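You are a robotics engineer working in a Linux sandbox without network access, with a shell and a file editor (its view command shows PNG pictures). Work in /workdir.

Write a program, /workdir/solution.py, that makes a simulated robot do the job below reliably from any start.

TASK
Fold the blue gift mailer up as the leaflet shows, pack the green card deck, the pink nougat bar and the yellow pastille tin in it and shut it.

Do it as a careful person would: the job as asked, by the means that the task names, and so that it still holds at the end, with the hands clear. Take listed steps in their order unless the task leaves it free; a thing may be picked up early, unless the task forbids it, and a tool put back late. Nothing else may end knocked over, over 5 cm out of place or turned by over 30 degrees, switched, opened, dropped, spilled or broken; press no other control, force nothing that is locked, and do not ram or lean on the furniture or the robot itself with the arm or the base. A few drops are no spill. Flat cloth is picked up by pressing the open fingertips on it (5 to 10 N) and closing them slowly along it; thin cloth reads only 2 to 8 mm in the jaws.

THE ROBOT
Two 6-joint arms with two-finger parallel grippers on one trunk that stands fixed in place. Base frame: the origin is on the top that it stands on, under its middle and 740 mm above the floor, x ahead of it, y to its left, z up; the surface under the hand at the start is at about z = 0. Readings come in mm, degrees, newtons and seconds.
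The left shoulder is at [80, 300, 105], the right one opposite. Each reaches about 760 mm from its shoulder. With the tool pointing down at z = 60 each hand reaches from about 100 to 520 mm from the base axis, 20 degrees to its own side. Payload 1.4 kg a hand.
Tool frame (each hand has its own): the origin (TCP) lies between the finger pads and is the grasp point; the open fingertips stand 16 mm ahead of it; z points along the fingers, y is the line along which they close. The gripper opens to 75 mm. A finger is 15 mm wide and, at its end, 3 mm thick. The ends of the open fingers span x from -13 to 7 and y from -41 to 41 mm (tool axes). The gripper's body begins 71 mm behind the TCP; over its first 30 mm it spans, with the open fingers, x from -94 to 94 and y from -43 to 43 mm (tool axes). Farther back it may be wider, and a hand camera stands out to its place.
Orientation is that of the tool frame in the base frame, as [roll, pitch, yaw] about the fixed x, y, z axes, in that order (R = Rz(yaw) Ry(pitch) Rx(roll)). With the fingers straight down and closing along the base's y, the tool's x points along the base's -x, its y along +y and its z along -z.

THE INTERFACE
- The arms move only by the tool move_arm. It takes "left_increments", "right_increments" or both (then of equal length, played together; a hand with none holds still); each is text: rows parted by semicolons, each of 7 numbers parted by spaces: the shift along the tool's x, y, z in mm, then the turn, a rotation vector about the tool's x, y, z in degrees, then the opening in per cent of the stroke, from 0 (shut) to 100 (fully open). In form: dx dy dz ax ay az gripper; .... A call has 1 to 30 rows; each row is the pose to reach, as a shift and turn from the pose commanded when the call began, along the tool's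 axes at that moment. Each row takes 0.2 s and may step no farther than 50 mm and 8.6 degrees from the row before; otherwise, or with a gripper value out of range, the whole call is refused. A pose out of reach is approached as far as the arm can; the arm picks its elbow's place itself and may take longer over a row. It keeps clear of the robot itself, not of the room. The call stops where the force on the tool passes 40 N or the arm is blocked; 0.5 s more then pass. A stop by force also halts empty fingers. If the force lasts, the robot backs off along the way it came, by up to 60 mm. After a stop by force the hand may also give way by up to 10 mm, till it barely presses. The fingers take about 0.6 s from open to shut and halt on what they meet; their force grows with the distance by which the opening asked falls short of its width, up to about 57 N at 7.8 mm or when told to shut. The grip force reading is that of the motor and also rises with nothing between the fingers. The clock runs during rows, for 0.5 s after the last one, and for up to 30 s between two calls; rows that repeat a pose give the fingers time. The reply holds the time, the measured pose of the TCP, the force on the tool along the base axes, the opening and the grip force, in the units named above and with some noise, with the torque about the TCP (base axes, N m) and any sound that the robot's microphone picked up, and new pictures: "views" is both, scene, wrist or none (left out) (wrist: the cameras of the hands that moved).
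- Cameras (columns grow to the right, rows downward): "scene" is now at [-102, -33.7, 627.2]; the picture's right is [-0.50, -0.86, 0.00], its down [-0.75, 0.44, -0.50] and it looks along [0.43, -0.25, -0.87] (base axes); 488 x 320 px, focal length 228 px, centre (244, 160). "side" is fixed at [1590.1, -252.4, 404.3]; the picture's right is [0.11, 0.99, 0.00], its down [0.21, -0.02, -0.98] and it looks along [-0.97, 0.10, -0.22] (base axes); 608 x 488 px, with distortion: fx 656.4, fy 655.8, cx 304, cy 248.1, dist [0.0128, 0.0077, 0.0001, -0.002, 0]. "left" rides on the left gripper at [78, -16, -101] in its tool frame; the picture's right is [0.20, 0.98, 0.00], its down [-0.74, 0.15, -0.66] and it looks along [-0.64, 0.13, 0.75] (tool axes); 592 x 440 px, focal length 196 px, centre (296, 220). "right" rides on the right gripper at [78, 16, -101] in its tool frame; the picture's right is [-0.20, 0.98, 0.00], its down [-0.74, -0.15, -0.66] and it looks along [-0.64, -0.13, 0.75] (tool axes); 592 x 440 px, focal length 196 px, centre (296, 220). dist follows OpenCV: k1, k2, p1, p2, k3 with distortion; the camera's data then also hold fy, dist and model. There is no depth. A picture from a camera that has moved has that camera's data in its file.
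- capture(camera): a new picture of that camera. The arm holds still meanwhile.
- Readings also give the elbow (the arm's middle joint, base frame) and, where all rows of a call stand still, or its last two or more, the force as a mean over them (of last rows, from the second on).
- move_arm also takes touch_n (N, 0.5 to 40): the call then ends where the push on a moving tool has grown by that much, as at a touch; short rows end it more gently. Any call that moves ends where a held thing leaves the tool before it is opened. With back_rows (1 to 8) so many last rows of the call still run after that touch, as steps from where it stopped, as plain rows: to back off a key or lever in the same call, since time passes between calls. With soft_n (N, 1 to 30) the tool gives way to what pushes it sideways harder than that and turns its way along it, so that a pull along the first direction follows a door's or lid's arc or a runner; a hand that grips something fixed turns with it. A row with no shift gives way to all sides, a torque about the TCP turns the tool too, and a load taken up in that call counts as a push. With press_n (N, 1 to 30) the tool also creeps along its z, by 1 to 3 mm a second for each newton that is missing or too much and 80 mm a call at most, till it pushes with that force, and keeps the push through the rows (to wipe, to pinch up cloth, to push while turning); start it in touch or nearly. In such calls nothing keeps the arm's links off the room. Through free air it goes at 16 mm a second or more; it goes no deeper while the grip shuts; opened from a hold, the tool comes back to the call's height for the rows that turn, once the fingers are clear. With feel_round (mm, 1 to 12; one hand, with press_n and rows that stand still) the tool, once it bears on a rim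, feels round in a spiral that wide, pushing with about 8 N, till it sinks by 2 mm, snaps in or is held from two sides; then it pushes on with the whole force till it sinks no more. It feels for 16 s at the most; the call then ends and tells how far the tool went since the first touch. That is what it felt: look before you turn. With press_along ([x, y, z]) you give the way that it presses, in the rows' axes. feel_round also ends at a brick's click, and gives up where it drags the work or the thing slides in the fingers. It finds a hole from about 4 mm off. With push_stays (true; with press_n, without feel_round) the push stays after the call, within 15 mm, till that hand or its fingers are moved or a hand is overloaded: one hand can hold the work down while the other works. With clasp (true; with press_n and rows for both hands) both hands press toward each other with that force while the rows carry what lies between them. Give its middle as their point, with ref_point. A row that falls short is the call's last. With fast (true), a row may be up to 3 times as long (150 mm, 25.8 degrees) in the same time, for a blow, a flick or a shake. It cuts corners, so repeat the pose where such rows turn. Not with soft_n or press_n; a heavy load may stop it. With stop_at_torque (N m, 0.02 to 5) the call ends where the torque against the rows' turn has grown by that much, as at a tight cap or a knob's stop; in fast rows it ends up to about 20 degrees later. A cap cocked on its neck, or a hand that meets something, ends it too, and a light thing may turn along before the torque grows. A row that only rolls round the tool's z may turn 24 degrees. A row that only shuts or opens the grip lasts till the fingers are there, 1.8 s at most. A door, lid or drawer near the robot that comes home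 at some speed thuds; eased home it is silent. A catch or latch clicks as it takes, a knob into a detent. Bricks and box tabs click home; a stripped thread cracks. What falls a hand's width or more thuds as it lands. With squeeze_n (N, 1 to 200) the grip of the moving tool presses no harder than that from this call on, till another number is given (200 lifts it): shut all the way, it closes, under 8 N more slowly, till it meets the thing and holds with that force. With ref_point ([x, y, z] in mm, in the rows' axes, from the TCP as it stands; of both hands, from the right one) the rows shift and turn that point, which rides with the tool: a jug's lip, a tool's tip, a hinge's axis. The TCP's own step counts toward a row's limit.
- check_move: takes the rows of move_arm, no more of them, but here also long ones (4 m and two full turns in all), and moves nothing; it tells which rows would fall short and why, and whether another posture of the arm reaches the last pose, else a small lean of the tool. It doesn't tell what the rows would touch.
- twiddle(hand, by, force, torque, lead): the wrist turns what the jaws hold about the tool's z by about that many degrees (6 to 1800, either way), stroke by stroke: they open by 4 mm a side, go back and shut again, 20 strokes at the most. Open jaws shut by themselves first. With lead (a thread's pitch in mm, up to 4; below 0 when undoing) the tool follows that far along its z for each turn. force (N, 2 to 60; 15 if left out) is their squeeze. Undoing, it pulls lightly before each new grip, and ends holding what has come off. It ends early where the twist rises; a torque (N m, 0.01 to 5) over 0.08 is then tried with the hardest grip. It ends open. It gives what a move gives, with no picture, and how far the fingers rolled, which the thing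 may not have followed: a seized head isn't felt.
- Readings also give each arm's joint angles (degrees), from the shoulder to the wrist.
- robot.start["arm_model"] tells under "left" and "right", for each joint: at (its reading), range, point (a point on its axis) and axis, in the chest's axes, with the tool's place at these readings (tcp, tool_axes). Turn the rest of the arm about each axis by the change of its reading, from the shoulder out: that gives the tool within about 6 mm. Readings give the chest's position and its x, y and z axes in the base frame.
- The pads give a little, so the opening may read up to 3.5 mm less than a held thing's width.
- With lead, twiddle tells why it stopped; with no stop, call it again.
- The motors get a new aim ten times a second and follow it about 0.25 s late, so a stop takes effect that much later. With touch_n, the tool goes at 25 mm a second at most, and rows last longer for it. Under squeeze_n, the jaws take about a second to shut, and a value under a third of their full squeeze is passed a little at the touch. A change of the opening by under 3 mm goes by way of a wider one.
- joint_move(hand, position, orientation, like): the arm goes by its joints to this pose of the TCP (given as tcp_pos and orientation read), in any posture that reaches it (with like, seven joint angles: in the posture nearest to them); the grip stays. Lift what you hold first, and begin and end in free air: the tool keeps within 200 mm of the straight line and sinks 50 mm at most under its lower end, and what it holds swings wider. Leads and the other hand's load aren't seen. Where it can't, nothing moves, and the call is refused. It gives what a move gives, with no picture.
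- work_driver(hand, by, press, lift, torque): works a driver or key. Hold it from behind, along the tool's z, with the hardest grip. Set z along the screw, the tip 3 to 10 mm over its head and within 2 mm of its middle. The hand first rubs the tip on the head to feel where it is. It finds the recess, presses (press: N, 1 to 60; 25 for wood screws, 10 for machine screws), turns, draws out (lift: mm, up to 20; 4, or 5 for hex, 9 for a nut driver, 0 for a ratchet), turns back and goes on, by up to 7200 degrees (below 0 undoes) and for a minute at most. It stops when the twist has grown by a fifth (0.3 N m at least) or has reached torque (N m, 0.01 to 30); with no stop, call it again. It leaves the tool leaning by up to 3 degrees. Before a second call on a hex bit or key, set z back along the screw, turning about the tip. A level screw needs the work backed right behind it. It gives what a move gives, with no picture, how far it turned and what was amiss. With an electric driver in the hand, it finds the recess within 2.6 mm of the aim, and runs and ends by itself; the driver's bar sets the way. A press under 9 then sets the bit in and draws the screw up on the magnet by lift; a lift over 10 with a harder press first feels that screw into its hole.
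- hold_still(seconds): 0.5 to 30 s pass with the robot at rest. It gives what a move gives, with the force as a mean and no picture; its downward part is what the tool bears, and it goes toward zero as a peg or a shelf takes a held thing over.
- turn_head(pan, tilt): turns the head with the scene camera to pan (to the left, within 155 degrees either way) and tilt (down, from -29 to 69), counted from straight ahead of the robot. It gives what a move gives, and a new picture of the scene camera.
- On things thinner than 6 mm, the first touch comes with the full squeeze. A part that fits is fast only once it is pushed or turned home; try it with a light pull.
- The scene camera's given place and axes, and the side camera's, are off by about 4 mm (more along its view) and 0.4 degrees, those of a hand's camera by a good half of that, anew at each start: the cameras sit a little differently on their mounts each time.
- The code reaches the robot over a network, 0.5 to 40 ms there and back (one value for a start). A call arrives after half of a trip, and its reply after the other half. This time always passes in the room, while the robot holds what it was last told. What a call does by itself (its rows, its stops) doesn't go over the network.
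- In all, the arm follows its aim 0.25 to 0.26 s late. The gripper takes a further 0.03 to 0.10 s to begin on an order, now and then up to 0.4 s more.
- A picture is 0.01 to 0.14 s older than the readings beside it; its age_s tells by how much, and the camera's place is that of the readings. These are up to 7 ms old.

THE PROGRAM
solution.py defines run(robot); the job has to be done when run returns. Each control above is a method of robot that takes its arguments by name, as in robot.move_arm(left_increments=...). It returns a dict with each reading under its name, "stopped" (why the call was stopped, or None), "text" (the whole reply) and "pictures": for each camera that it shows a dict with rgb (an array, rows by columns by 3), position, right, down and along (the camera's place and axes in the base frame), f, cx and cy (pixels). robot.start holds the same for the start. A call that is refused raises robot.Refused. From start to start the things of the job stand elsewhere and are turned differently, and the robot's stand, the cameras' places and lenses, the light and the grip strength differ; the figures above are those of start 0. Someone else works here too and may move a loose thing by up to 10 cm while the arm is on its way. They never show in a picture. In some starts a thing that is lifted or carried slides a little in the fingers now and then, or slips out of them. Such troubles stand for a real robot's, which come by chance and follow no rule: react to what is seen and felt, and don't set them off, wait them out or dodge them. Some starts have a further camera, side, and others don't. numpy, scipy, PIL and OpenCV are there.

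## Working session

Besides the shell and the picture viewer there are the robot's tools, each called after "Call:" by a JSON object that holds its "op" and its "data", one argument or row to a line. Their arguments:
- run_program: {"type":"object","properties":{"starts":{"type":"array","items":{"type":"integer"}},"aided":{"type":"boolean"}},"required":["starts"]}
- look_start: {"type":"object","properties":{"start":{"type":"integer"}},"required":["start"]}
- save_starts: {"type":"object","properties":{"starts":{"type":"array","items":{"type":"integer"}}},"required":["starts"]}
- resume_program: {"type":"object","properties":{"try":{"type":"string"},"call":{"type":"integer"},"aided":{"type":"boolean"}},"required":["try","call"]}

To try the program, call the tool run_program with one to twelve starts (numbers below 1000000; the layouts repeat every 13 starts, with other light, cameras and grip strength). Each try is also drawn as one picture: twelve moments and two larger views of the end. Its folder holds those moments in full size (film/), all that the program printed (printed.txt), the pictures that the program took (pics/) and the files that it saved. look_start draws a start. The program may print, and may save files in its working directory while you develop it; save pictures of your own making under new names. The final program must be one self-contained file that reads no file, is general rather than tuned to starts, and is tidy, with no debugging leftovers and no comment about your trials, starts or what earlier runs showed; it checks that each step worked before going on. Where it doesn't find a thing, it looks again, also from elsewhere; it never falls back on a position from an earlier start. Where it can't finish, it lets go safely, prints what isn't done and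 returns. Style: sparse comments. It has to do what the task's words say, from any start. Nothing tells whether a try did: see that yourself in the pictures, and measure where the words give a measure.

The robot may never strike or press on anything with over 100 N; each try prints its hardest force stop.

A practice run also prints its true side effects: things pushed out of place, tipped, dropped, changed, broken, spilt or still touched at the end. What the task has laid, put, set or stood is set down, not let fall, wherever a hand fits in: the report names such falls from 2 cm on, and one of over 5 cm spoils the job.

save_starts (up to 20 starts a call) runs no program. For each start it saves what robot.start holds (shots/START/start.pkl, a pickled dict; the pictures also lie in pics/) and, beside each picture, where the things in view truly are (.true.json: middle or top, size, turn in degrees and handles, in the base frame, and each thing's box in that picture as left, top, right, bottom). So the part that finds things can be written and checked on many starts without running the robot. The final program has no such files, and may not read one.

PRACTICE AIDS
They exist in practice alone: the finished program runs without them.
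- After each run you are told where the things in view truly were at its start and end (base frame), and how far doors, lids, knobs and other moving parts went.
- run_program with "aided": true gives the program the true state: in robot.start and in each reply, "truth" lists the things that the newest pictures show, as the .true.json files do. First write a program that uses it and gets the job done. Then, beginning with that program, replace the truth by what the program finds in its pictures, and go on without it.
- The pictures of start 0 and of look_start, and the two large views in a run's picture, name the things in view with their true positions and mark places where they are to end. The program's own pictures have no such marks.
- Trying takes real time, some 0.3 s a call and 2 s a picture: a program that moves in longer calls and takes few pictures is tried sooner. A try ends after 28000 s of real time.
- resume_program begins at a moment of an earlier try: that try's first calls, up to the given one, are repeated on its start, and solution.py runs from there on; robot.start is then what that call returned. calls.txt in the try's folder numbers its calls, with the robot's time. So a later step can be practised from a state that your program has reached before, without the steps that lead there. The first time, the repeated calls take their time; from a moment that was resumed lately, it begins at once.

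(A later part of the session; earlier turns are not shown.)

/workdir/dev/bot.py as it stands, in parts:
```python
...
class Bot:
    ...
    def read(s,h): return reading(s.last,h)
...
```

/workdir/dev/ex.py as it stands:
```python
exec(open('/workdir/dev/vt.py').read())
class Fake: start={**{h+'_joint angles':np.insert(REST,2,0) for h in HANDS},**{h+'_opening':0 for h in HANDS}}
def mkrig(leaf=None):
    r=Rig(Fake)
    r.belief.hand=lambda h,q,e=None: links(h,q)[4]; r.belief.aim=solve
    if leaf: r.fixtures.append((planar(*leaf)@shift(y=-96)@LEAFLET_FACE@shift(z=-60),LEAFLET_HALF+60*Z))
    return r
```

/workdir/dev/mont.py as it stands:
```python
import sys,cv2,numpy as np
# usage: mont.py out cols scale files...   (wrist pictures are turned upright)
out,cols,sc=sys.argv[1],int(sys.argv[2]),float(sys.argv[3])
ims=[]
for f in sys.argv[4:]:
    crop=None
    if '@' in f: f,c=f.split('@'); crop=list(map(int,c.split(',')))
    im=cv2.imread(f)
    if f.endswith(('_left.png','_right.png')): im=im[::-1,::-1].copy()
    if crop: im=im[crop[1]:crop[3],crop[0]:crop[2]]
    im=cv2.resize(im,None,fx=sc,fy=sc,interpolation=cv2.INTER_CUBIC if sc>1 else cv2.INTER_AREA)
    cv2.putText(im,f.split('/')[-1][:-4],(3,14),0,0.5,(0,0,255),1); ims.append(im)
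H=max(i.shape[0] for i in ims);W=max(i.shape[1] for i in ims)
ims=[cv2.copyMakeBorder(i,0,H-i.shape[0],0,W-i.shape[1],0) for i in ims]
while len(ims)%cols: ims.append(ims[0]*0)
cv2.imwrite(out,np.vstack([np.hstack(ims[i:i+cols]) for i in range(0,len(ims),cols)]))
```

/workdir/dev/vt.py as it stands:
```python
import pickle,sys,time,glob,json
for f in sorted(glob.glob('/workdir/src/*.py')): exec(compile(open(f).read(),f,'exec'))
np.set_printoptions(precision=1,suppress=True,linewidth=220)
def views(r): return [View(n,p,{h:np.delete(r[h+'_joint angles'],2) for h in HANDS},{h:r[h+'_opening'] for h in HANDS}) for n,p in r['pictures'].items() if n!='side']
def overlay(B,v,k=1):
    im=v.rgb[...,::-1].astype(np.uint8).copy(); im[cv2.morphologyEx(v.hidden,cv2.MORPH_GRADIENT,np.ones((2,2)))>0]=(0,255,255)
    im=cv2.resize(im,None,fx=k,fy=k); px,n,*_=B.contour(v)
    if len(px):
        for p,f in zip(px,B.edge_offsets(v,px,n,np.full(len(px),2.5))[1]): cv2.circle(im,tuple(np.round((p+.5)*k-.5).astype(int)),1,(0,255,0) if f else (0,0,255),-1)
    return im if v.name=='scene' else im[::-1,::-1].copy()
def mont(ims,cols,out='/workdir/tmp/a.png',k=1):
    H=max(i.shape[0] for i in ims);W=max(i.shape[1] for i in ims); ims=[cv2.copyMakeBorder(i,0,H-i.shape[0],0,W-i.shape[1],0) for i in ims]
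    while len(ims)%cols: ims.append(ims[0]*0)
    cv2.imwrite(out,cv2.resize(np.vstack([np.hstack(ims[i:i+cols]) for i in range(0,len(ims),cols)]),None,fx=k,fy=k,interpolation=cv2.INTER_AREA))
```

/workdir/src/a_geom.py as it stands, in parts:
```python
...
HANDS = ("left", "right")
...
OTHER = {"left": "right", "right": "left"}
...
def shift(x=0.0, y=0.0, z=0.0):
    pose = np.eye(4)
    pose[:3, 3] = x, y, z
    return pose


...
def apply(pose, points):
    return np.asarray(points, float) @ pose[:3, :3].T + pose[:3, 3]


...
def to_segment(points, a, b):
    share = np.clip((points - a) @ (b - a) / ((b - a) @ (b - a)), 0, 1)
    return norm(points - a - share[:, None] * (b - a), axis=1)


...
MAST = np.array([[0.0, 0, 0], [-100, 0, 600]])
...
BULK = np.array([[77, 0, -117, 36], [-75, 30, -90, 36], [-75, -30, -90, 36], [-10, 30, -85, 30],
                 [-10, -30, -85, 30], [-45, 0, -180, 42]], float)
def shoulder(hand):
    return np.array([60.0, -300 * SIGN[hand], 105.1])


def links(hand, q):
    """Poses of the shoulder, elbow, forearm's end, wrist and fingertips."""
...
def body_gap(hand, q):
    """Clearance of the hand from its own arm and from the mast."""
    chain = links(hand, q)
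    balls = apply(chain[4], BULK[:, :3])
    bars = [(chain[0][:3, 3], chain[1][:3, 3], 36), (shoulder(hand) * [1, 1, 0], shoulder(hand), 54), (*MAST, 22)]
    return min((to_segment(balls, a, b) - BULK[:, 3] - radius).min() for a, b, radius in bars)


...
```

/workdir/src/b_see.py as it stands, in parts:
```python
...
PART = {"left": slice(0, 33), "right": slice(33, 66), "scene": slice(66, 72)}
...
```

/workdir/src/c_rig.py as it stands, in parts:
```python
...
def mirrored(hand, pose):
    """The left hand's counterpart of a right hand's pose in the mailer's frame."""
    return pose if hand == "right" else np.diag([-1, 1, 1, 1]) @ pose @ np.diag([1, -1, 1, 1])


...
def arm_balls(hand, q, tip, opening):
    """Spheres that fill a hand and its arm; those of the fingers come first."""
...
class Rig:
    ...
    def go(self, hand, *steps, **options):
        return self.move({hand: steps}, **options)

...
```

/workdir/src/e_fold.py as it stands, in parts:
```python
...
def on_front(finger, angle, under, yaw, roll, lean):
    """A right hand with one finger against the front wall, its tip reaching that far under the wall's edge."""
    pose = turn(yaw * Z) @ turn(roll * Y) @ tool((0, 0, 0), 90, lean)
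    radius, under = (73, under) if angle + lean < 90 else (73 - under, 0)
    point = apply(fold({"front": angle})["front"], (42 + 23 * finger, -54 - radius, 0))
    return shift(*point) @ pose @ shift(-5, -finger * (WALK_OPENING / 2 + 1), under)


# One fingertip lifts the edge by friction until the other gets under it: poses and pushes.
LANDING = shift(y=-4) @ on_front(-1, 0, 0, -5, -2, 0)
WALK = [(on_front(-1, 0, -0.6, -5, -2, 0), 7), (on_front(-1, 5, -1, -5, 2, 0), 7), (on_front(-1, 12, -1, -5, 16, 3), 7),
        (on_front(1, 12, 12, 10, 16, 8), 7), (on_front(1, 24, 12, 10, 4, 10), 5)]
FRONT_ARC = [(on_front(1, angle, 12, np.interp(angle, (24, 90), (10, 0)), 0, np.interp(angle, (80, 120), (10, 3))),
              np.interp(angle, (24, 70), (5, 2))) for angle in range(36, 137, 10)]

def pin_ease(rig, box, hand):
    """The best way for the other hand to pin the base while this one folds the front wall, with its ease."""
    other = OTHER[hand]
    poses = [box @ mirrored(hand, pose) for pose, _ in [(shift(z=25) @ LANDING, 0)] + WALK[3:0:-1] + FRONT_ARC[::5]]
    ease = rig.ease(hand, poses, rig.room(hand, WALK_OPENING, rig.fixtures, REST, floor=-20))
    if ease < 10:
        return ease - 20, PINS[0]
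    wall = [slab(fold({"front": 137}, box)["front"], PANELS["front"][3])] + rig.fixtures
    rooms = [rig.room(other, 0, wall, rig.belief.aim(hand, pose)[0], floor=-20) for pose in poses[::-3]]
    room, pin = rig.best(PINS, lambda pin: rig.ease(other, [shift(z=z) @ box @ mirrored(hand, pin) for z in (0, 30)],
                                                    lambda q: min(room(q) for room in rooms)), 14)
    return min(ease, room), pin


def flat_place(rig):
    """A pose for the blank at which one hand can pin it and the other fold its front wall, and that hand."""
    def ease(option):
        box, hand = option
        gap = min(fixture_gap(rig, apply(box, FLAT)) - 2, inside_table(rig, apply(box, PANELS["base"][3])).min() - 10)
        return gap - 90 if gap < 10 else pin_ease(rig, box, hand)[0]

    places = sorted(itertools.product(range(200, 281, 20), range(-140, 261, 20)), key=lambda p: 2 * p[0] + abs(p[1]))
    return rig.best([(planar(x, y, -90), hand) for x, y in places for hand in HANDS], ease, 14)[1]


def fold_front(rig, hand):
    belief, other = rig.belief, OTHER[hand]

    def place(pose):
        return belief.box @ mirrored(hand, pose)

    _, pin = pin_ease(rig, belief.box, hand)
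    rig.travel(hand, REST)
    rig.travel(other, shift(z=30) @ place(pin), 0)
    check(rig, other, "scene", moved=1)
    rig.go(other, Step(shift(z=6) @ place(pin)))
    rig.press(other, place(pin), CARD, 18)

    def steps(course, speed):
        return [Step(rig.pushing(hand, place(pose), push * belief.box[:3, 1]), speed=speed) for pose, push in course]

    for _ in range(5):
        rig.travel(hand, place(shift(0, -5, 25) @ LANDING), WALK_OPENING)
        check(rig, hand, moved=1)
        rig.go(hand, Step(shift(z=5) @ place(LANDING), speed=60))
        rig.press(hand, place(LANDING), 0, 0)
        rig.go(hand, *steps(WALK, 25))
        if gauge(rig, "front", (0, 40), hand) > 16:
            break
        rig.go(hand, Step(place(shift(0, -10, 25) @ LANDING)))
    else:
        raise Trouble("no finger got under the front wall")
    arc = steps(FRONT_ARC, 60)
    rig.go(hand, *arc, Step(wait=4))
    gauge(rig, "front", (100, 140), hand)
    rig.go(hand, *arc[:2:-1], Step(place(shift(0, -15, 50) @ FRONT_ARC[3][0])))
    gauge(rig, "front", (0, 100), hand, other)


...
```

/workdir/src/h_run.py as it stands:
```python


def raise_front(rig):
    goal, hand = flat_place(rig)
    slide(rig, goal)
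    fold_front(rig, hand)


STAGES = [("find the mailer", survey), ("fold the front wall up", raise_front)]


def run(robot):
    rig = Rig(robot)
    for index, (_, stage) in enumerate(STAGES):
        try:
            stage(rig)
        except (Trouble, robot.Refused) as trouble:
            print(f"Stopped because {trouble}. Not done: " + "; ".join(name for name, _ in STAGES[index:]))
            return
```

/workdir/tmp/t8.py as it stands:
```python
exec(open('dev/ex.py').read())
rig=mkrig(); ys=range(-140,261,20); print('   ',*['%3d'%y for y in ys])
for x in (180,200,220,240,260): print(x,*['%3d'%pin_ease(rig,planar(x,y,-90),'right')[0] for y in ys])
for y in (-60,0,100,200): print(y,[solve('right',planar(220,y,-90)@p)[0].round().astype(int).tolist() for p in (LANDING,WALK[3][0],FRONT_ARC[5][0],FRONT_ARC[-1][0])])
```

```bash
cd /workdir && python - <<'E'
s=open('src/e_fold.py').read()
a=s.index('# One fingertip lifts'); b=s.index('def pin_ease')
s=s[:a]+'''def front_course(way):
    """Poses and pushes by which one fingertip lifts the edge by friction and the other gets under it and folds it."""
    def at(finger, angle, under, yaw, roll, lean):
        return on_front(way * finger, angle, under, way * yaw, way * roll, lean)

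    landing = shift(y=-4) @ at(-1, 0, 0, -5, -2, 0)
    walk = [(at(-1, 0, -0.6, -5, -2, 0), 7), (at(-1, 5, -1, -5, 2, 0), 7), (at(-1, 12, -1, -5, 16, 3), 7),
            (at(1, 12, 12, 10, 16, 8), 7), (at(1, 24, 12, 10, 4, 10), 5)]
    arc = [(at(1, angle, 12, np.interp(angle, (24, 90), (10, 0)), 0, np.interp(angle, (80, 120), (10, 3))),
            np.interp(angle, (24, 70), (5, 2))) for angle in range(36, 137, 10)]
    return landing, walk, arc


'''+s[b:]
s=s.replace("def pin_ease(rig, box, hand):","def pin_ease(rig, box, hand, way):").replace('''    other = OTHER[hand]
    poses = [box @ mirrored(hand, pose) for pose, _ in [(shift(z=25) @ LANDING, 0)] + WALK[3:0:-1] + FRONT_ARC[::5]]''','''    other, (landing, walk, arc) = OTHER[hand], front_course(way)
    poses = [box @ mirrored(hand, pose) for pose, _ in [(shift(z=25) @ landing, 0)] + walk[3:0:-1] + arc[::5]]''')
s=s.replace("        box, hand = option\n","        box = option[0]\n").replace("pin_ease(rig, box, hand)[0]","pin_ease(rig, *option)[0]")
s=s.replace("hand) for x, y in places for hand in HANDS], ease, 14)","hand, way) for x, y in places for hand in HANDS for way in (1, -1)], ease, 17)").replace("for room in rooms)), 14)","for room in rooms)), 17)")
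s=s.replace("def fold_front(rig, hand):","def fold_front(rig, hand, way):").replace("pin_ease(rig, belief.box, hand)\n","pin_ease(rig, belief.box, hand, way)\n    landing, walk, arc = front_course(way)\n").replace("LANDING","landing").replace("steps(WALK,","steps(walk,")
s=s.replace('''    arc = steps(FRONT_ARC, 60)
    rig.go(hand, *arc,''','''    rig.go(hand, *steps(arc, 60),''').replace("*arc[:2:-1]","*steps(arc[:2:-1], 100)").replace("FRONT_ARC[3]","arc[3]").replace("    if ease < 10:\n        return ease - 20","    if ease < 0:\n        return ease - 20").replace("range(200, 281, 20)","range(180, 281, 20)").replace("2 * p[0] + abs(p[1])","abs(p[0] - 205) + abs(p[1])")
open('src/e_fold.py','w').write(s)
s=open('src/h_run.py').read()
s=s.replace("goal, hand = flat","goal, hand, way = flat").replace("fold_front(rig, hand)","fold_front(rig, hand, way)")
open('src/h_run.py','w').write(s)
E
sed -i "s/,'right')\[0\]/,'right',-1)[0]/; \$d" tmp/t8.py; python tmp/t8.py
./rs 12 1 & ./rs 11 1; wait; for k in 12 11; do grep "< flat" tmp/s$k/out.txt; tail -n 7 tmp/s$k/out.txt | cut -c1-150 | head -6; done; ./mk 0 1 moves=1
```

```text
    -140 -120 -100 -80 -60 -40 -20   0  20  40  60  80 100 120 140 160 180 200 220 240 260
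180   8  16   3 -35 -49 -85 -41 -77 -100 -85 -83 -110 -90 -53 -25 -39 -63 -62 -71 -90 -32
200 -24   2   8 -21 -54 -94 -46 -86 -122 -95 -84 -113 -91 -53 -23 -36 -63 -62 -69 -88 -32
220 -38 -29 -23   2 -42 -73 -34 -66 -83 -72 -59 -74 -63 -36 -22 -34 -63 -61 -67 -86 -32
240 -49 -40 -33 -27 -21 -39 -47 -33 -44 -37 -46 -34 -28   7 -21 -33 -62 -61 -66 -85 -104
260 -39 -50 -42 -36 -30 -25 -21   1   1 -22   7  14  15   8 -20 -32 -62 -61 -65 -85 -30
failed
< flat_place ([ 260. -140.    0.  -90.],left,1)
 > gauge front (0,100) left right call 95 t154
  fit 97 lr 0.99 box [ 267.6 -136.7  -91.5] t0 l[ 0.4 -2.5 -0.8] r[-0.1  1.9  0.1] F 73/73
 < gauge 73.3
   hits {'Lfin-front': 11, 'Rfin-base': 25}
== done 1 call 97 t154 cpu31
ALL DONE
< flat_place ([220. 200.   0. -90.],right,1)
   hits {'Lfin-base': 38, 'Rfin-table': 10, 'Rfin-front': 10}
 > gauge front (100,140) right call 65 t122
  fit 66 r 0.99 box [226.5 203.6 -90.9] t0 r[ 0.5 -1.3 -0. ] F 124/133 lfe -0/-3 rfe 0/-2
 < gauge 123.7
   hits {'Lfin-base': 27, 'Rfin-front': 9}
FAILED ['run:65', 'raise_front:6', 'fold_front:88', 'go:146', 'move:126', 'rows:98', 'straight:120'] Trouble('the right hand cannot reach its place [ 
```

```bash
cd /workdir && python - <<'E'
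s=open('src/e_fold.py').read()
a=s.index('def front_course'); b=s.index('    landing = shift')
s=s[:a]+'''def front_course():
    """Poses and pushes by which one fingertip lifts the edge by friction and the other gets under it and folds it."""
    at = on_front
'''+s[b:]
s=s.replace(", way):","):").replace("front_course(way)","front_course()").replace("hand, way)","hand)").replace(" for way in (1, -1)], ease, 17)","], ease, 12)").replace("shift(0, -15, 50) @ arc[3][0]","shift(0, -12, 18) @ arc[3][0]")
open('src/e_fold.py','w').write(s)
s=open('src/h_run.py').read()
s=s.replace(", way","")
open('src/h_run.py','w').write(s)
E
./rs 12 1 & ./rs 11 1; wait; for k in 12 11; do grep "< flat" tmp/s$k/out.txt; tail -n 5 tmp/s$k/out.txt | cut -c1-150 | head -4; done; ./mk 0 1 moves=1
```

```text
< flat_place ([ 260. -120.    0.  -90.],left)
 < gauge 73.5
   hits {'Lfin-front': 11, 'Rfin-base': 25}
== done 1 call 95 t146 cpu29
ALL DONE
< flat_place ([220. 200.   0. -90.],right)
 < gauge 73.0
   hits {'Lfin-base': 25, 'Rfin-front': 7}
== done 1 call 69 t124 cpu17
ALL DONE
```

Call:
{"op": "run_program", "data": {
  "starts": [3,12],
  "aided": true
}}

```text
start 3: the program ran to its end; ended at 94 s after 37 calls; force stops 0; side effects: none; picture: runs/015_start3/film.png
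truly, at the start (base frame, mm): blue gift mailer middle [184.0, 52.0, 2.0], turned -112.0 degrees; green card deck middle [422.0, 190.0, 8.0], turned 55.0 degrees; blue gift mailer inside top [188.0, 50.0, 3.0], turned -112.0 degrees; pink nougat bar middle [229.0, -412.0, 8.0], turned 85.0 degrees; yellow pastille tin middle [254.0, -214.0, 8.0], turned 125.0 degrees; mailer leaflet middle [428.0, -342.0, 133.0], turned -94.0 degrees; blue gift mailer left inner wall middle [262.0, 246.0, 2.0], turned to 0.0 degrees (shut 90.0, open 0.0); blue gift mailer left wall top middle [248.0, 209.0, 2.0], turned to 0.0 degrees (shut 90.0, open 0.0); blue gift mailer right lid wing middle [309.0, -116.0, 2.0], turned to 0.0 degrees (shut 90.0, open 0.0); blue gift mailer left back ear middle [309.0, 124.0, 2.0], turned to 0.0 degrees (shut 90.0, open 0.0); blue gift mailer left outer wall middle [233.0, 172.0, 2.0], turned to -0.0 degrees (shut 90.0, open 0.0); blue gift mailer left lid wing middle [391.0, 86.0, 2.0], turned to 0.0 degrees (shut 90.0, open 0.0); blue gift mailer right back ear middle [224.0, -87.0, 2.0], turned to 0.0 degrees (shut 90.0, open 0.0); blue gift mailer right inner wall middle [106.0, -142.0, 2.0], turned to 0.0 degrees (shut 90.0, open 0.0); blue gift mailer right wall top middle [121.0, -106.0, 2.0], turned to 0.0 degrees (shut 90.0, open 0.0); blue gift mailer left front ear middle [144.0, 191.0, 2.0], turned to -0.0 degrees (shut 90.0, open 0.0)
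truly, at the end (base frame, mm): blue gift mailer middle [184.0, 52.0, 2.0], turned -112.0 degrees; green card deck middle [424.0, 366.0, 8.0], turned -1.0 degrees; blue gift mailer inside top [188.0, 50.0, 3.0], turned -112.0 degrees; pink nougat bar middle [229.0, -412.0, 8.0], turned 85.0 degrees; yellow pastille tin middle [254.0, -251.0, 8.0], turned 0.0 degrees; blue gift mailer right front ear middle [59.0, -21.0, 2.0], turned to -0.0 degrees (shut 90.0, open 0.0); blue gift mailer left lid wing middle [391.0, 86.0, 2.0], turned to 0.0 degrees (shut 90.0, open 0.0); blue gift mailer right outer wall middle [136.0, -69.0, 2.0], turned to -0.0 degrees (shut 90.0, open 0.0); blue gift mailer left back ear middle [309.0, 124.0, 2.0], turned to 0.0 degrees (shut 90.0, open 0.0); blue gift mailer right wall top middle [121.0, -106.0, 2.0], turned to 0.0 degrees (shut 90.0, open 0.0); blue gift mailer lid middle [351.0, -15.0, 2.0], turned to -0.0 degrees (shut 90.0, open 0.0); blue gift mailer front wall middle [101.0, 85.0, 2.0], turned to -0.0 degrees (shut 90.0, open 0.0); blue gift mailer right inner wall middle [106.0, -142.0, 2.0], turned to 0.0 degrees (shut 90.0, open 0.0); blue gift mailer tuck flap middle [430.0, -47.0, 2.0], turned to -0.0 degrees (shut 90.0, open 0.0); blue gift mailer back wall middle [268.0, 18.0, 2.0], turned to -0.0 degrees (shut 90.0, open 0.0); blue gift mailer right back ear middle [224.0, -87.0, 2.0], turned to 0.0 degrees (shut 90.0, open 0.0)
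truly, parts that move: blue gift mailer left inner wall turns from 90 (shut) to 0 (open) degrees: 0 at the start, 0 to 0 on the way, 0 at the end; blue gift mailer left wall top turns from 90 (shut) to 0 (open) degrees: 0 at the start, 0 to 0 on the way, 0 at the end; blue gift mailer right lid wing turns from 90 (shut) to 0 (open) degrees: 0 at the start, 0 to 0 on the way, 0 at the end; blue gift mailer left back ear turns from 90 (shut) to 0 (open) degrees: 0 at the start, 0 to 0 on the way, 0 at the end; blue gift mailer left outer wall turns from 90 (shut) to 0 (open) degrees: -0 at the start, -0 to -0 on the way, -0 at the end; blue gift mailer left lid wing turns from 90 (shut) to 0 (open) degrees: 0 at the start, 0 to 0 on the way, 0 at the end; blue gift mailer right back ear turns from 90 (shut) to 0 (open) degrees: 0 at the start, 0 to 0 on the way, 0 at the end; blue gift mailer right inner wall turns from 90 (shut) to 0 (open) degrees: 0 at the start, 0 to 0 on the way, 0 at the end
failed

start 12: the program ran to its end; ended at 62 s after 31 calls; force stops 0; side effects: gift nougat is still touched; picture: runs/015_start12/film.png
truly, at the start (base frame, mm): blue gift mailer middle [407.0, -212.0, 2.0], turned 111.0 degrees; green card deck middle [445.0, -538.0, 8.0], turned -100.0 degrees; blue gift mailer inside top [403.0, -213.0, 3.0], turned 111.0 degrees; pink nougat bar middle [96.0, -104.0, 8.0], turned -167.0 degrees; yellow pastille tin middle [235.0, 76.0, 8.0], turned 101.0 degrees; blue gift mailer left back ear middle [365.0, -350.0, 2.0], turned to 0.0 degrees (shut 90.0, open 0.0); blue gift mailer left outer wall middle [454.0, -333.0, 2.0], turned to -0.0 degrees (shut 90.0, open 0.0); blue gift mailer back wall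 middle [322.0, -245.0, 2.0], turned to -0.0 degrees (shut 90.0, open 0.0); blue gift mailer left wall top middle [468.0, -370.0, 2.0], turned to 0.0 degrees (shut 90.0, open 0.0); blue gift mailer left front ear middle [531.0, -286.0, 2.0], turned to -0.0 degrees (shut 90.0, open 0.0); blue gift mailer left inner wall middle [482.0, -407.0, 2.0], turned to 0.0 degrees (shut 90.0, open 0.0); blue gift mailer left lid wing middle [279.0, -378.0, 2.0], turned to 0.0 degrees (shut 90.0, open 0.0); blue gift mailer front wall middle [491.0, -179.0, 2.0], turned to -0.0 degrees (shut 90.0, open 0.0); blue gift mailer lid middle [239.0, -277.0, 2.0], turned to -0.0 degrees (shut 90.0, open 0.0); blue gift mailer right back ear middle [282.0, -138.0, 2.0], turned to 0.0 degrees (shut 90.0, open 0.0); blue gift mailer right outer wall middle [360.0, -91.0, 2.0], turned to -0.0 degrees (shut 90.0, open 0.0)
truly, at the end (base frame, mm): blue gift mailer middle [407.0, -212.0, 2.0], turned 111.0 degrees; green card deck middle [445.0, -538.0, 8.0], turned -100.0 degrees; blue gift mailer inside top [403.0, -213.0, 3.0], turned 111.0 degrees; pink nougat bar middle [-38.0, 113.0, 41.0], turned 180.0 degrees; yellow pastille tin middle [235.0, 76.0, 8.0], turned 101.0 degrees; blue gift mailer left lid wing middle [279.0, -378.0, 2.0], turned to 0.0 degrees (shut 90.0, open 0.0); blue gift mailer lid middle [239.0, -277.0, 2.0], turned to -0.0 degrees (shut 90.0, open 0.0); blue gift mailer tuck flap middle [160.0, -308.0, 2.0], turned to -0.0 degrees (shut 90.0, open 0.0); blue gift mailer left back ear middle [365.0, -350.0, 2.0], turned to 0.0 degrees (shut 90.0, open 0.0); blue gift mailer back wall middle [322.0, -245.0, 2.0], turned to -0.0 degrees (shut 90.0, open 0.0);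 mailer leaflet middle [-169.0, -98.0, 133.0], turned 136.0 degrees; blue gift mailer right lid wing middle [201.0, -175.0, 2.0], turned to 0.0 degrees (shut 90.0, open 0.0); blue gift mailer left outer wall middle [454.0, -333.0, 2.0], turned to -0.0 degrees (shut 90.0, open 0.0); blue gift mailer left wall top middle [468.0, -370.0, 2.0], turned to 0.0 degrees (shut 90.0, open 0.0); blue gift mailer left inner wall middle [482.0, -407.0, 2.0], turned to 0.0 degrees (shut 90.0, open 0.0); blue gift mailer right back ear middle [282.0, -138.0, 2.0], turned to 0.0 degrees (shut 90.0, open 0.0)
truly, parts that move: blue gift mailer left back ear turns from 90 (shut) to 0 (open) degrees: 0 at the start, 0 to 0 on the way, 0 at the end; blue gift mailer left outer wall turns from 90 (shut) to 0 (open) degrees: -0 at the start, -0 to -0 on the way, -0 at the end; blue gift mailer back wall turns from 90 (shut) to 0 (open) degrees: -0 at the start, -0 to -0 on the way, -0 at the end; blue gift mailer left wall top turns from 90 (shut) to 0 (open) degrees: 0 at the start, 0 to 0 on the way, 0 at the end; blue gift mailer left front ear turns from 90 (shut) to 0 (open) degrees: -0 at the start, -0 to -0 on the way, -0 at the end; blue gift mailer left inner wall turns from 90 (shut) to 0 (open) degrees: 0 at the start, 0 to 0 on the way, 0 at the end; blue gift mailer left lid wing turns from 90 (shut) to 0 (open) degrees: 0 at the start, 0 to 0 on the way, 0 at the end; blue gift mailer front wall turns from 90 (shut) to 0 (open) degrees: -0 at the start, -0 to -0 on the way, -0 at the end
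failed
```

```bash
cd /workdir; grep "< flat" runs/015_start*/out.txt; tail -5 runs/015_start3/out.txt | cut -c1-420|head -4; tail -6 runs/015_start12/out.txt | cut -c1-420|head -4
```

```text
runs/015_start12/out.txt:< flat_place ([180.  80.   0. -90.],left)
runs/015_start3/out.txt:< flat_place ([200.  80.   0. -90.],left)
 m 36 t89 l d[-2.4  1.9  3.4] F[-2.7  1.1 -0.5] o0.0
 !! 37 {'right hand out of reach, approached as far as the arm can': "row 13 (row 13: the arm would meet the robot's body; short by 3.0 mm and 1.0 degrees)"}
 m 37 t94 r d[ 3.  -1.8  1.3] F[ 0.8 -0.2 -0.7] o0.0
FAILED ['run:1347', 'raise_front:1268', 'slide:1154', 'travel:837', 'go:764', 'move:760'] Trouble('a move ended early: out of reach')
 > set_down left [ -40.  110.    4. -180.] 50 16 call 29 t57
  m 30 t62 l d[ 0.1  1.3 -0.4] F[-0.2  0.3 -0.1] o35.4
  !! 31 {'left hand out of reach, approached as far as the arm can': "row 1 (row 1: the arm would meet the robot's body; short by 5.0 mm and 0.0 degrees)"}
  m 31 t62 l d[ 0.1  0.3 35.7] F[-0.3  0.1  0.7] o35.4
```

```bash
cd /workdir && cat > tmp/t9.py <<'E'
exec(open('dev/ex.py').read())
for k,h in ((3,'right'),(12,'left')):
    r=pickle.load(open(f'runs/015_start{k}/log.pkl','rb'))[-1]; q=np.delete(r[h+'_joint angles'],2); C=links(h,q); b=arm_balls(h,q,C[4],r[h+'_opening']); d=to_segment(b[:,:3],*MAST)
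    i=np.argsort(d-b[:,3])[:3]; print(q,C[4][:3,3],'gap',body_gap(h,q),[(j,b[j],round(d[j])) for j in i.tolist()], 'base',r['mean'][PART[h]][15:18])
    B=apply(C[4],BULK[:,:3]); print([to_segment(B,a,c) for a,c in[(C[0][:3,3],C[1][:3,3]),(shoulder(h)*[1,1,0],shoulder(h))]])
E
python tmp/t9.py; rm -f tmp/a.png; python dev/mont.py tmp/a.png 2 0.8 $(ls runs/015_start3/film/* | tail -1) $(ls runs/015_start12/film/* | tail -1); ls runs/015_start3/film
```

```text
[ 85.3   1.7 118.3  52.2  89.8  -3.9] [ 83.7 -40.8  38.4] gap 20.991808910537728 [(27, array([ 57.8,   2.2, 140. ,  20. ]), 80), (30, array([ 57.4, -21.6, 136.7,  20. ]), 82), (24, array([ 58.1,  25. , 143.1,  20. ]), 85)] base [-14.6  -1.4  -2.2]
[array([147.3, 300.8, 304.4, 237.6, 242.1, 256.8]), array([172.9, 323.5, 327.1, 258.8, 263.3, 304.1])]
[108.5 -14.3 132.9  59.   89.8 108.2] [-52.  101.9  41. ] gap 25.61928743832823 [(28, array([-18.6,  79.4, 136.4,  20. ]), 80), (31, array([-41.6,  79.6, 136.8,  20. ]), 82), (19, array([-19. ,  76.7, 110.5,  14. ]), 77)] base [ 5.9 -0.   1.4]
[array([256.7, 150.8, 209.7, 174.7, 227.5, 204.6]), array([274.3, 170.4, 229.3, 194.1, 247.3, 232.3])]
00_0s.png
01_5s.png
02_9s.png
03_19s.png
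04_33s.png
05_42s.png
06_48s.png
07_56s.png
08_69s.png
09_78s.png
10_94s.png
11_94s.png
```

View /workdir/tmp/a.png

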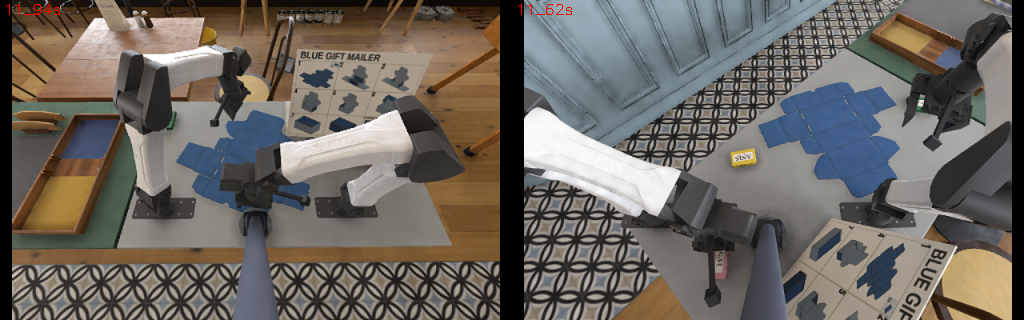

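```bash
cd /workdir && cat dev/e10.py; python - <<'E'
import pickle
L=pickle.load(open('runs/012_start4/log.pkl','rb')); print(len(L))
E
head -c 900 runs/012_start4/out.txt; ls runs/012_start4 runs/011*
```

```text
def run(robot):
    import time
    b=Bot(robot); rng=np.random.default_rng(int(robot.start['pictures']['scene']['f']*10)); D=[]
    def probe(h,p,R):
        c,C=b.cmd[h]
        try: r=robot.check_move(**{h+'_increments':' '.join('%.2f'%x for x in np.r_[C.T@(p-c),rv(C.T@R),b.grip[h]])})
        except robot.Refused as e: r={'text':'REF '+str(e)}
        D.append((h,dict(b.cmd),dict(b.grip),p,R,r['text']))
    try:
        b.took(robot.turn_head(pan=0,tilt=62),'head')
        b.jump('right',*fk('right',[0,-25,115,70,90,0])); b.jump('left',*fk('left',[0,-25,115,70,90,0])); b.snap('scene')
        t=time.time()
        for q0 in([50,-20,130,50,90,0],[50,-20,130,50,90,90],[50,-20,130,50,90,-90]):
            b.jump('right',*fk('right',q0)); n=0
            while n<25:
                p=np.array([rng.uniform(-20,200),rng.uniform(-330,30),rng.uniform(40,220)]); R=vr(rng.normal(0,25,3))@b.cmd['right'][1]
                if ik('right',p,R)[1]>2: probe('right',p,R); n+=1
        b.jump('right',*fk('right',[0,-25,115,70,90,0]))
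        for q0 in([60,-5,115,40,90,0],[60,-5,110,60,90,rng.choice([-90,90])]):
            b.jump('left',*fk('left',q0)); b.jump('right',*fk('right',[35,-20,125,50,90,0])); n=0; b.snap('scene'); b.snap('left'); b.snap('right')
            while n<35:
                p=b.cmd['left'][0]+rng.normal(0,70,3)+[0,20,30]; R=vr(rng.normal(0,20,3))@b.cmd['right'][1]@rz(rng.uniform(-90,90))
                if ik('right',p,R)[1]>2 and p[2]>20: probe('right',p,R); n+=1
        say('secs',time.time()-t)
    finally: b.save(); pickle.dump(D,open('probe.pkl','wb'))
19
2 jump r p [ 254.6 -299.6  163.3] err [ 0.3  0.4 -0.2] [ 0.3 -0.   0. ] F [ 1.  -0.9  1.8] o 74.9
3 jump l p [253.6 299.5 163.5] err [-0.7 -0.5 -0. ] [-0.   0.2  0.1] F [1.1 0.7 1.3] o 74.9
5 jump r p [ 202.3 -130.    85.2] err [0.1 0.5 0.3] [ 0.2 -0.2 -0.1] F [0.1 0.3 0.8] o 74.9
6 jump r p [194.8 -70.2  99.9] err [-0.3  0.3 -0.1] [ 0.  -0.1  0.2] F [ 0.6 -0.1 -1.6] o 74.9
7 jump r p [ 262.6 -127.   100.1] err [0.1 0.1 0.1] [-0.   0.1 -0.2] F [-0.9 -1.3 -1.2] o 74.9
8 jump r p [ 254.3 -300.2  163.1] err [ 0.  -0.2 -0.4] [-0.1  0.1  0.2] F [-0.6 -0.9 -0.9] o 74.9
9 jump l p [225.4  14.7 111.1] err [0.5 0.3 0.5] [-0.3  0.2  0.3] F [-0.2  0.5  0.3] o 74.9
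10 jump r p [ 259.8 -160.1  111.6] err [0.3 0.2 0.3] [ 0.   0.1 -0.2] F [-0.4  0.1  0.1] o 74.9
14 jump l p [254.2  52.7 130.5] err [ 0.4  0.4 -0. ] [0.1 0.1 0.2] F [-1.9  1.9 -0.7] o 74.9
15 jump r p [ 259.6 -160.2  111.5] err [0.1 0.1 0runs/011_start3:
calls.txt
film
film.png
log.pkl
out.txt
pics
printed.txt
solution.py

runs/012_start4:
calls.txt
film
film.png
log.pkl
out.txt
pics
printed.txt
probe.pkl
solution.py
```

```bash
cd /workdir && ls && ls src dev runs && wc -l src/*.py dev/*.py && cat src/a_geom.py
```

```text
dev
film
mk
o
pics
rs
runs
shots
solution.py
src
start0
tmp
dev:
bot.py
dry.py
e1.py
e10.py
e2.py
e3.py
e4.py
e5.py
e6.py
e7.py
e8.py
e9.py
ex.py
kin.py
lib0.py
mont.py
sim.py
t1.py
t2.py
t3.py
t4.py
t5.py
t6.py
trace.py
vis0.py
vt.py
x3.py

runs:
002_start3
003_start3
004_start3
005_start3
006_start3
007_start3
008_start3
009_start3
010_start3
011_start3
012_start11
012_start12
012_start4
013_start11
013_start12
013_start3
013_start5
013_start6
014_start12
014_start3
015_start12
015_start3

src:
a_geom.py
b_see.py
c_rig.py
d_start.py
e_fold.py
h_run.py
   210 src/a_geom.py
   408 src/b_see.py
   261 src/c_rig.py
   287 src/d_start.py
    97 src/e_fold.py
    19 src/h_run.py
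    63 dev/bot.py
    17 dev/dry.py
    17 dev/e1.py
    25 dev/e10.py
    24 dev/e2.py
    20 dev/e3.py
    21 dev/e4.py
    31 dev/e5.py
    26 dev/e6.py
    33 dev/e7.py
    51 dev/e8.py
    20 dev/e9.py
     7 dev/ex.py
    38 dev/kin.py
    67 dev/lib0.py
    16 dev/mont.py
   198 dev/sim.py
    22 dev/t1.py
    14 dev/t2.py
    42 dev/t3.py
    38 dev/t4.py
    18 dev/t5.py
    18 dev/t6.py
    73 dev/trace.py
    35 dev/vis0.py
    14 dev/vt.py
    32 dev/x3.py
  2262 total
"""Folds the blue gift mailer, packs the deck, the nougat bar and the tin in it and shuts it.

Lengths are in mm, angles in degrees and poses are 4 x 4 matrices. A hand's pose is that of the
point between its fingertips. The mailer's frame lies under the middle of its base, with x towards
its right wall and y towards its lid.
"""
import itertools
from collections import namedtuple

import cv2
import numpy as np
from numpy.linalg import inv, norm
from scipy import ndimage
from scipy.optimize import minimize
from scipy.spatial.transform import Rotation

X, Y, Z = np.eye(3)
HANDS = ("left", "right")
SIGN = {"left": -1, "right": 1}
OTHER = {"left": "right", "right": "left"}


class Trouble(Exception):
    """A step that did not work."""


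# ---------------------------------------------------------------- geometry

def sin(deg):
    return np.sin(np.radians(deg))


def cos(deg):
    return np.cos(np.radians(deg))


def heading(v):
    return np.degrees(np.arctan2(v[1], v[0]))


def wrap(deg):
    return (deg + 180) % 360 - 180


def shift(x=0.0, y=0.0, z=0.0):
    pose = np.eye(4)
    pose[:3, 3] = x, y, z
    return pose


def turn(vector, about=None):
    pose = np.eye(4)
    pose[:3, :3] = cv2.Rodrigues(np.radians(np.asarray(vector, float)))[0]
    if about is not None:
        pose[:3, 3] = about - pose[:3, :3] @ about
    return pose


def turn_of(pose):
    return Rotation.from_matrix(pose[:3, :3]).as_rotvec(degrees=True)


def planar(x, y, yaw):
    return shift(x, y) @ turn(yaw * Z)


def apply(pose, points):
    return np.asarray(points, float) @ pose[:3, :3].T + pose[:3, 3]


def blend(a, b, share):
    pose = a @ turn(share * turn_of(inv(a) @ b))
    pose[:3, 3] += share * (b[:3, 3] - a[:3, 3])
    return pose


def cuboid(xs, ys, zs):
    return np.array(list(itertools.product(xs, ys, zs)), float)


def to_segment(points, a, b):
    share = np.clip((points - a) @ (b - a) / ((b - a) @ (b - a)), 0, 1)
    return norm(points - a - share[:, None] * (b - a), axis=1)


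# ---------------------------------------------------------------- the arms

LOW = np.array([-148.0, -88, 2, -88, 2, -118])
HIGH = np.array([173.0, 118, 175, 88, 178, 118])
UPPER, FORE, WRIST = 264.0, np.array([-60.0, 0, 245]), 74.0
WRIST_TO_TIP = np.array([45.0, 0, 182.3])
TIP_TO_TCP = shift(-1, 0, -16)
STROKE = 75.0
MAST = np.array([[0.0, 0, 0], [-100, 0, 600]])
# Sections of a finger: z, least x and thickness.
FINGER = [(0, -5, 1.5), (-16, -15, 3.5), (-27, -25, 5.5), (-56, -57, 16), (-70, -93, 21), (-80, -93, 21)]
# Spheres round the hand: camera, heel corners, housing and wrist.
BULK = np.array([[77, 0, -117, 36], [-75, 30, -90, 36], [-75, -30, -90, 36], [-10, 30, -85, 30],
                 [-10, -30, -85, 30], [-45, 0, -180, 42]], float)


def shoulder(hand):
    return np.array([60.0, -300 * SIGN[hand], 105.1])


def links(hand, q):
    """Poses of the shoulder, elbow, forearm's end, wrist and fingertips."""
    s = SIGN[hand]
    chain = [shift(*shoulder(hand)) @ turn(s * q[0] * Z) @ shift(20) @ turn(q[1] * Y)]
    chain.append(chain[-1] @ shift(z=UPPER) @ turn(q[2] * Y))
    chain.append(chain[-1] @ shift(*FORE) @ turn(q[3] * Y))
    chain.append(chain[-1] @ shift(z=WRIST))
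    chain.append(chain[-1] @ turn(s * (q[4] - 90) * X) @ turn(s * q[5] * Z) @ shift(*WRIST_TO_TIP))
    return chain


def solve(hand, pose):
    """Joint angles for a pose, and how far they keep from the limits."""
    s = SIGN[hand]
    wrist = apply(pose, -WRIST_TO_TIP) - shoulder(hand)
    swing = heading(wrist)
    back = turn(-swing * Z)
    rest = back @ pose
    pitch = heading(rest[[2, 0], 2]) % 360
    rest = turn(-pitch * Y) @ rest
    side = heading([rest[2, 2], -rest[1, 2]])
    roll = heading((turn(-side * X) @ rest)[:2, 0])
    x, _, z = apply(back, wrist) - [20 + WRIST * sin(pitch), 0, WRIST * cos(pitch)]
    span, fore = np.hypot(x, z), norm(FORE)
    bend = np.degrees(np.arccos(np.clip((span ** 2 - UPPER ** 2 - fore ** 2) / (2 * UPPER * fore), -1, 1)))
    lift = heading([z, x]) - heading([UPPER + fore * cos(bend), fore * sin(bend)])
    elbow = bend - heading(FORE[[2, 0]])
    q = np.array([s * swing, lift, elbow, pitch - lift - elbow, 90 + s * side, s * roll])
    return q, min((q - LOW).min(), (HIGH - q).min(), (UPPER + fore - 6 - span) / 2)


def body_gap(hand, q):
    """Clearance of the hand from its own arm and from the mast."""
    chain = links(hand, q)
    balls = apply(chain[4], BULK[:, :3])
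    bars = [(chain[0][:3, 3], chain[1][:3, 3], 36), (shoulder(hand) * [1, 1, 0], shoulder(hand), 54), (*MAST, 22)]
    return min((to_segment(balls, a, b) - BULK[:, 3] - radius).min() for a, b, radius in bars)


def hand_shapes(hand, opening):
    """Corners of the convex parts of a hand in its own frame."""
    shapes = []
    for s, sections in itertools.product((1, -1), (FINGER[:4], FINGER[3:])):
        shapes.append(np.vstack([cuboid((x, 5 - z / 40), (s * opening / 2, s * (opening / 2 + thick)), (z,))
                                 for z, x, thick in sections]))
    shapes.append(cuboid((-95, 7), (-43, 43), (-111, -80)))
    shapes.append(np.array([(32 * cos(a) - 45, 32 * sin(a), z) for a in range(0, 360, 45) for z in (-215, -111)]))
    shapes.append(cuboid((66, 100), (-20, 20), (-145, -110)) + 16 * SIGN[hand] * Y)
    shapes.append(cuboid((-20, 70), (-5, 5), (-140, -125)) + 10 * SIGN[hand] * Y)
    return shapes


def arm_shapes(hand, q):
    chain = links(hand, q)
    return [apply(chain[0], cuboid((-34, 34), (-36, 36), (-40, UPPER))),
            apply(chain[1], cuboid((-90, 34), (-42, 42), (-34, 60))),
            apply(chain[1], cuboid((-92, -28), (-34, 34), (0, 275))),
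            apply(chain[3], cuboid((-32, 78), (-34, 34), (-WRIST - 30, 32))),
            cuboid((-42, 42), (-42, 42), (-105, 0)) + shoulder(hand)]


# ---------------------------------------------------------------- the mailer

CARD = 3.0
PIVOT = CARD / 2


def make_panels():
    """name: parent, point on the crease, axis of the crease, outline in the flat blank."""
    def whole(half):
        return half + [(-x, y) for x, y in half[::-1]]

    ear = [(90, 57), (135, 56.5), (140, 61), (140, 108), (117, 124), (90, 124.5)]
    wing = [(82, 129), (95, 131), (108, 136), (120, 144.5), (133, 156), (146.5, 172), (146.5, 202.5), (82, 225)]
    tuck = [(79.5, 231.6), (79.5, 273), (77.5, 283), (72.5, 290.5), (65, 295.7), (56, 297.5)]
    panels = {"base": (None, (0, 0), X, whole([(93, -54), (93, 54)])),
              "front": ("base", (0, -54), -X, whole([(90, -127), (90, -54)])),
              "back": ("base", (0, 54), X, whole([(90, 54), (90, 127)])),
              "lid": ("back", (0, 127), X, whole([(83, 127), (83, 231.6)])),
              "tuck": ("lid", (0, 231.6), X, whole(tuck))}
    for side, s in SIGN.items():
        for name, parent, outline in (
                ("front ear", "front", [(x, -y) for x, y in ear[::-1]]),
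                ("back ear", "back", ear),
                ("wing", "lid", wing),
                ("outer", "base", [(93, -54), (166.4, -54), (166.4, 54), (93, 54)]),
                ("top", f"{side} outer", [(166.4, -51), (173, -51), (173, 51), (166.4, 51)]),
                ("inner", f"{side} top", [(173, -51), (243.5, -48), (243.5, 48), (173, 51)])):
            panels[f"{side} {name}"] = (parent, (s * outline[0][0], 0), -s * Y, [(s * x, y) for x, y in outline[::s]])
    return {name: (parent, np.array([*point, PIVOT]), axis, np.array([(x, y, PIVOT) for x, y in outline]))
            for name, (parent, point, axis, outline) in panels.items()}


PANELS = make_panels()
CREASES = list(PANELS)[1:]
ITEMS = {"green card deck": (88, 57, 16), "pink nougat bar": (115, 36, 16), "yellow pastille tin": (75, 50, 16)}


def fold(angles, base=np.eye(4)):
    """For each panel, the pose that takes it from the flat blank to where these angles put it."""
    poses = {"base": base}
    for name in CREASES:
        parent, point, axis, _ = PANELS[name]
        poses[name] = poses[parent] @ turn(angles.get(name, 0) * axis, point)
    return poses
```

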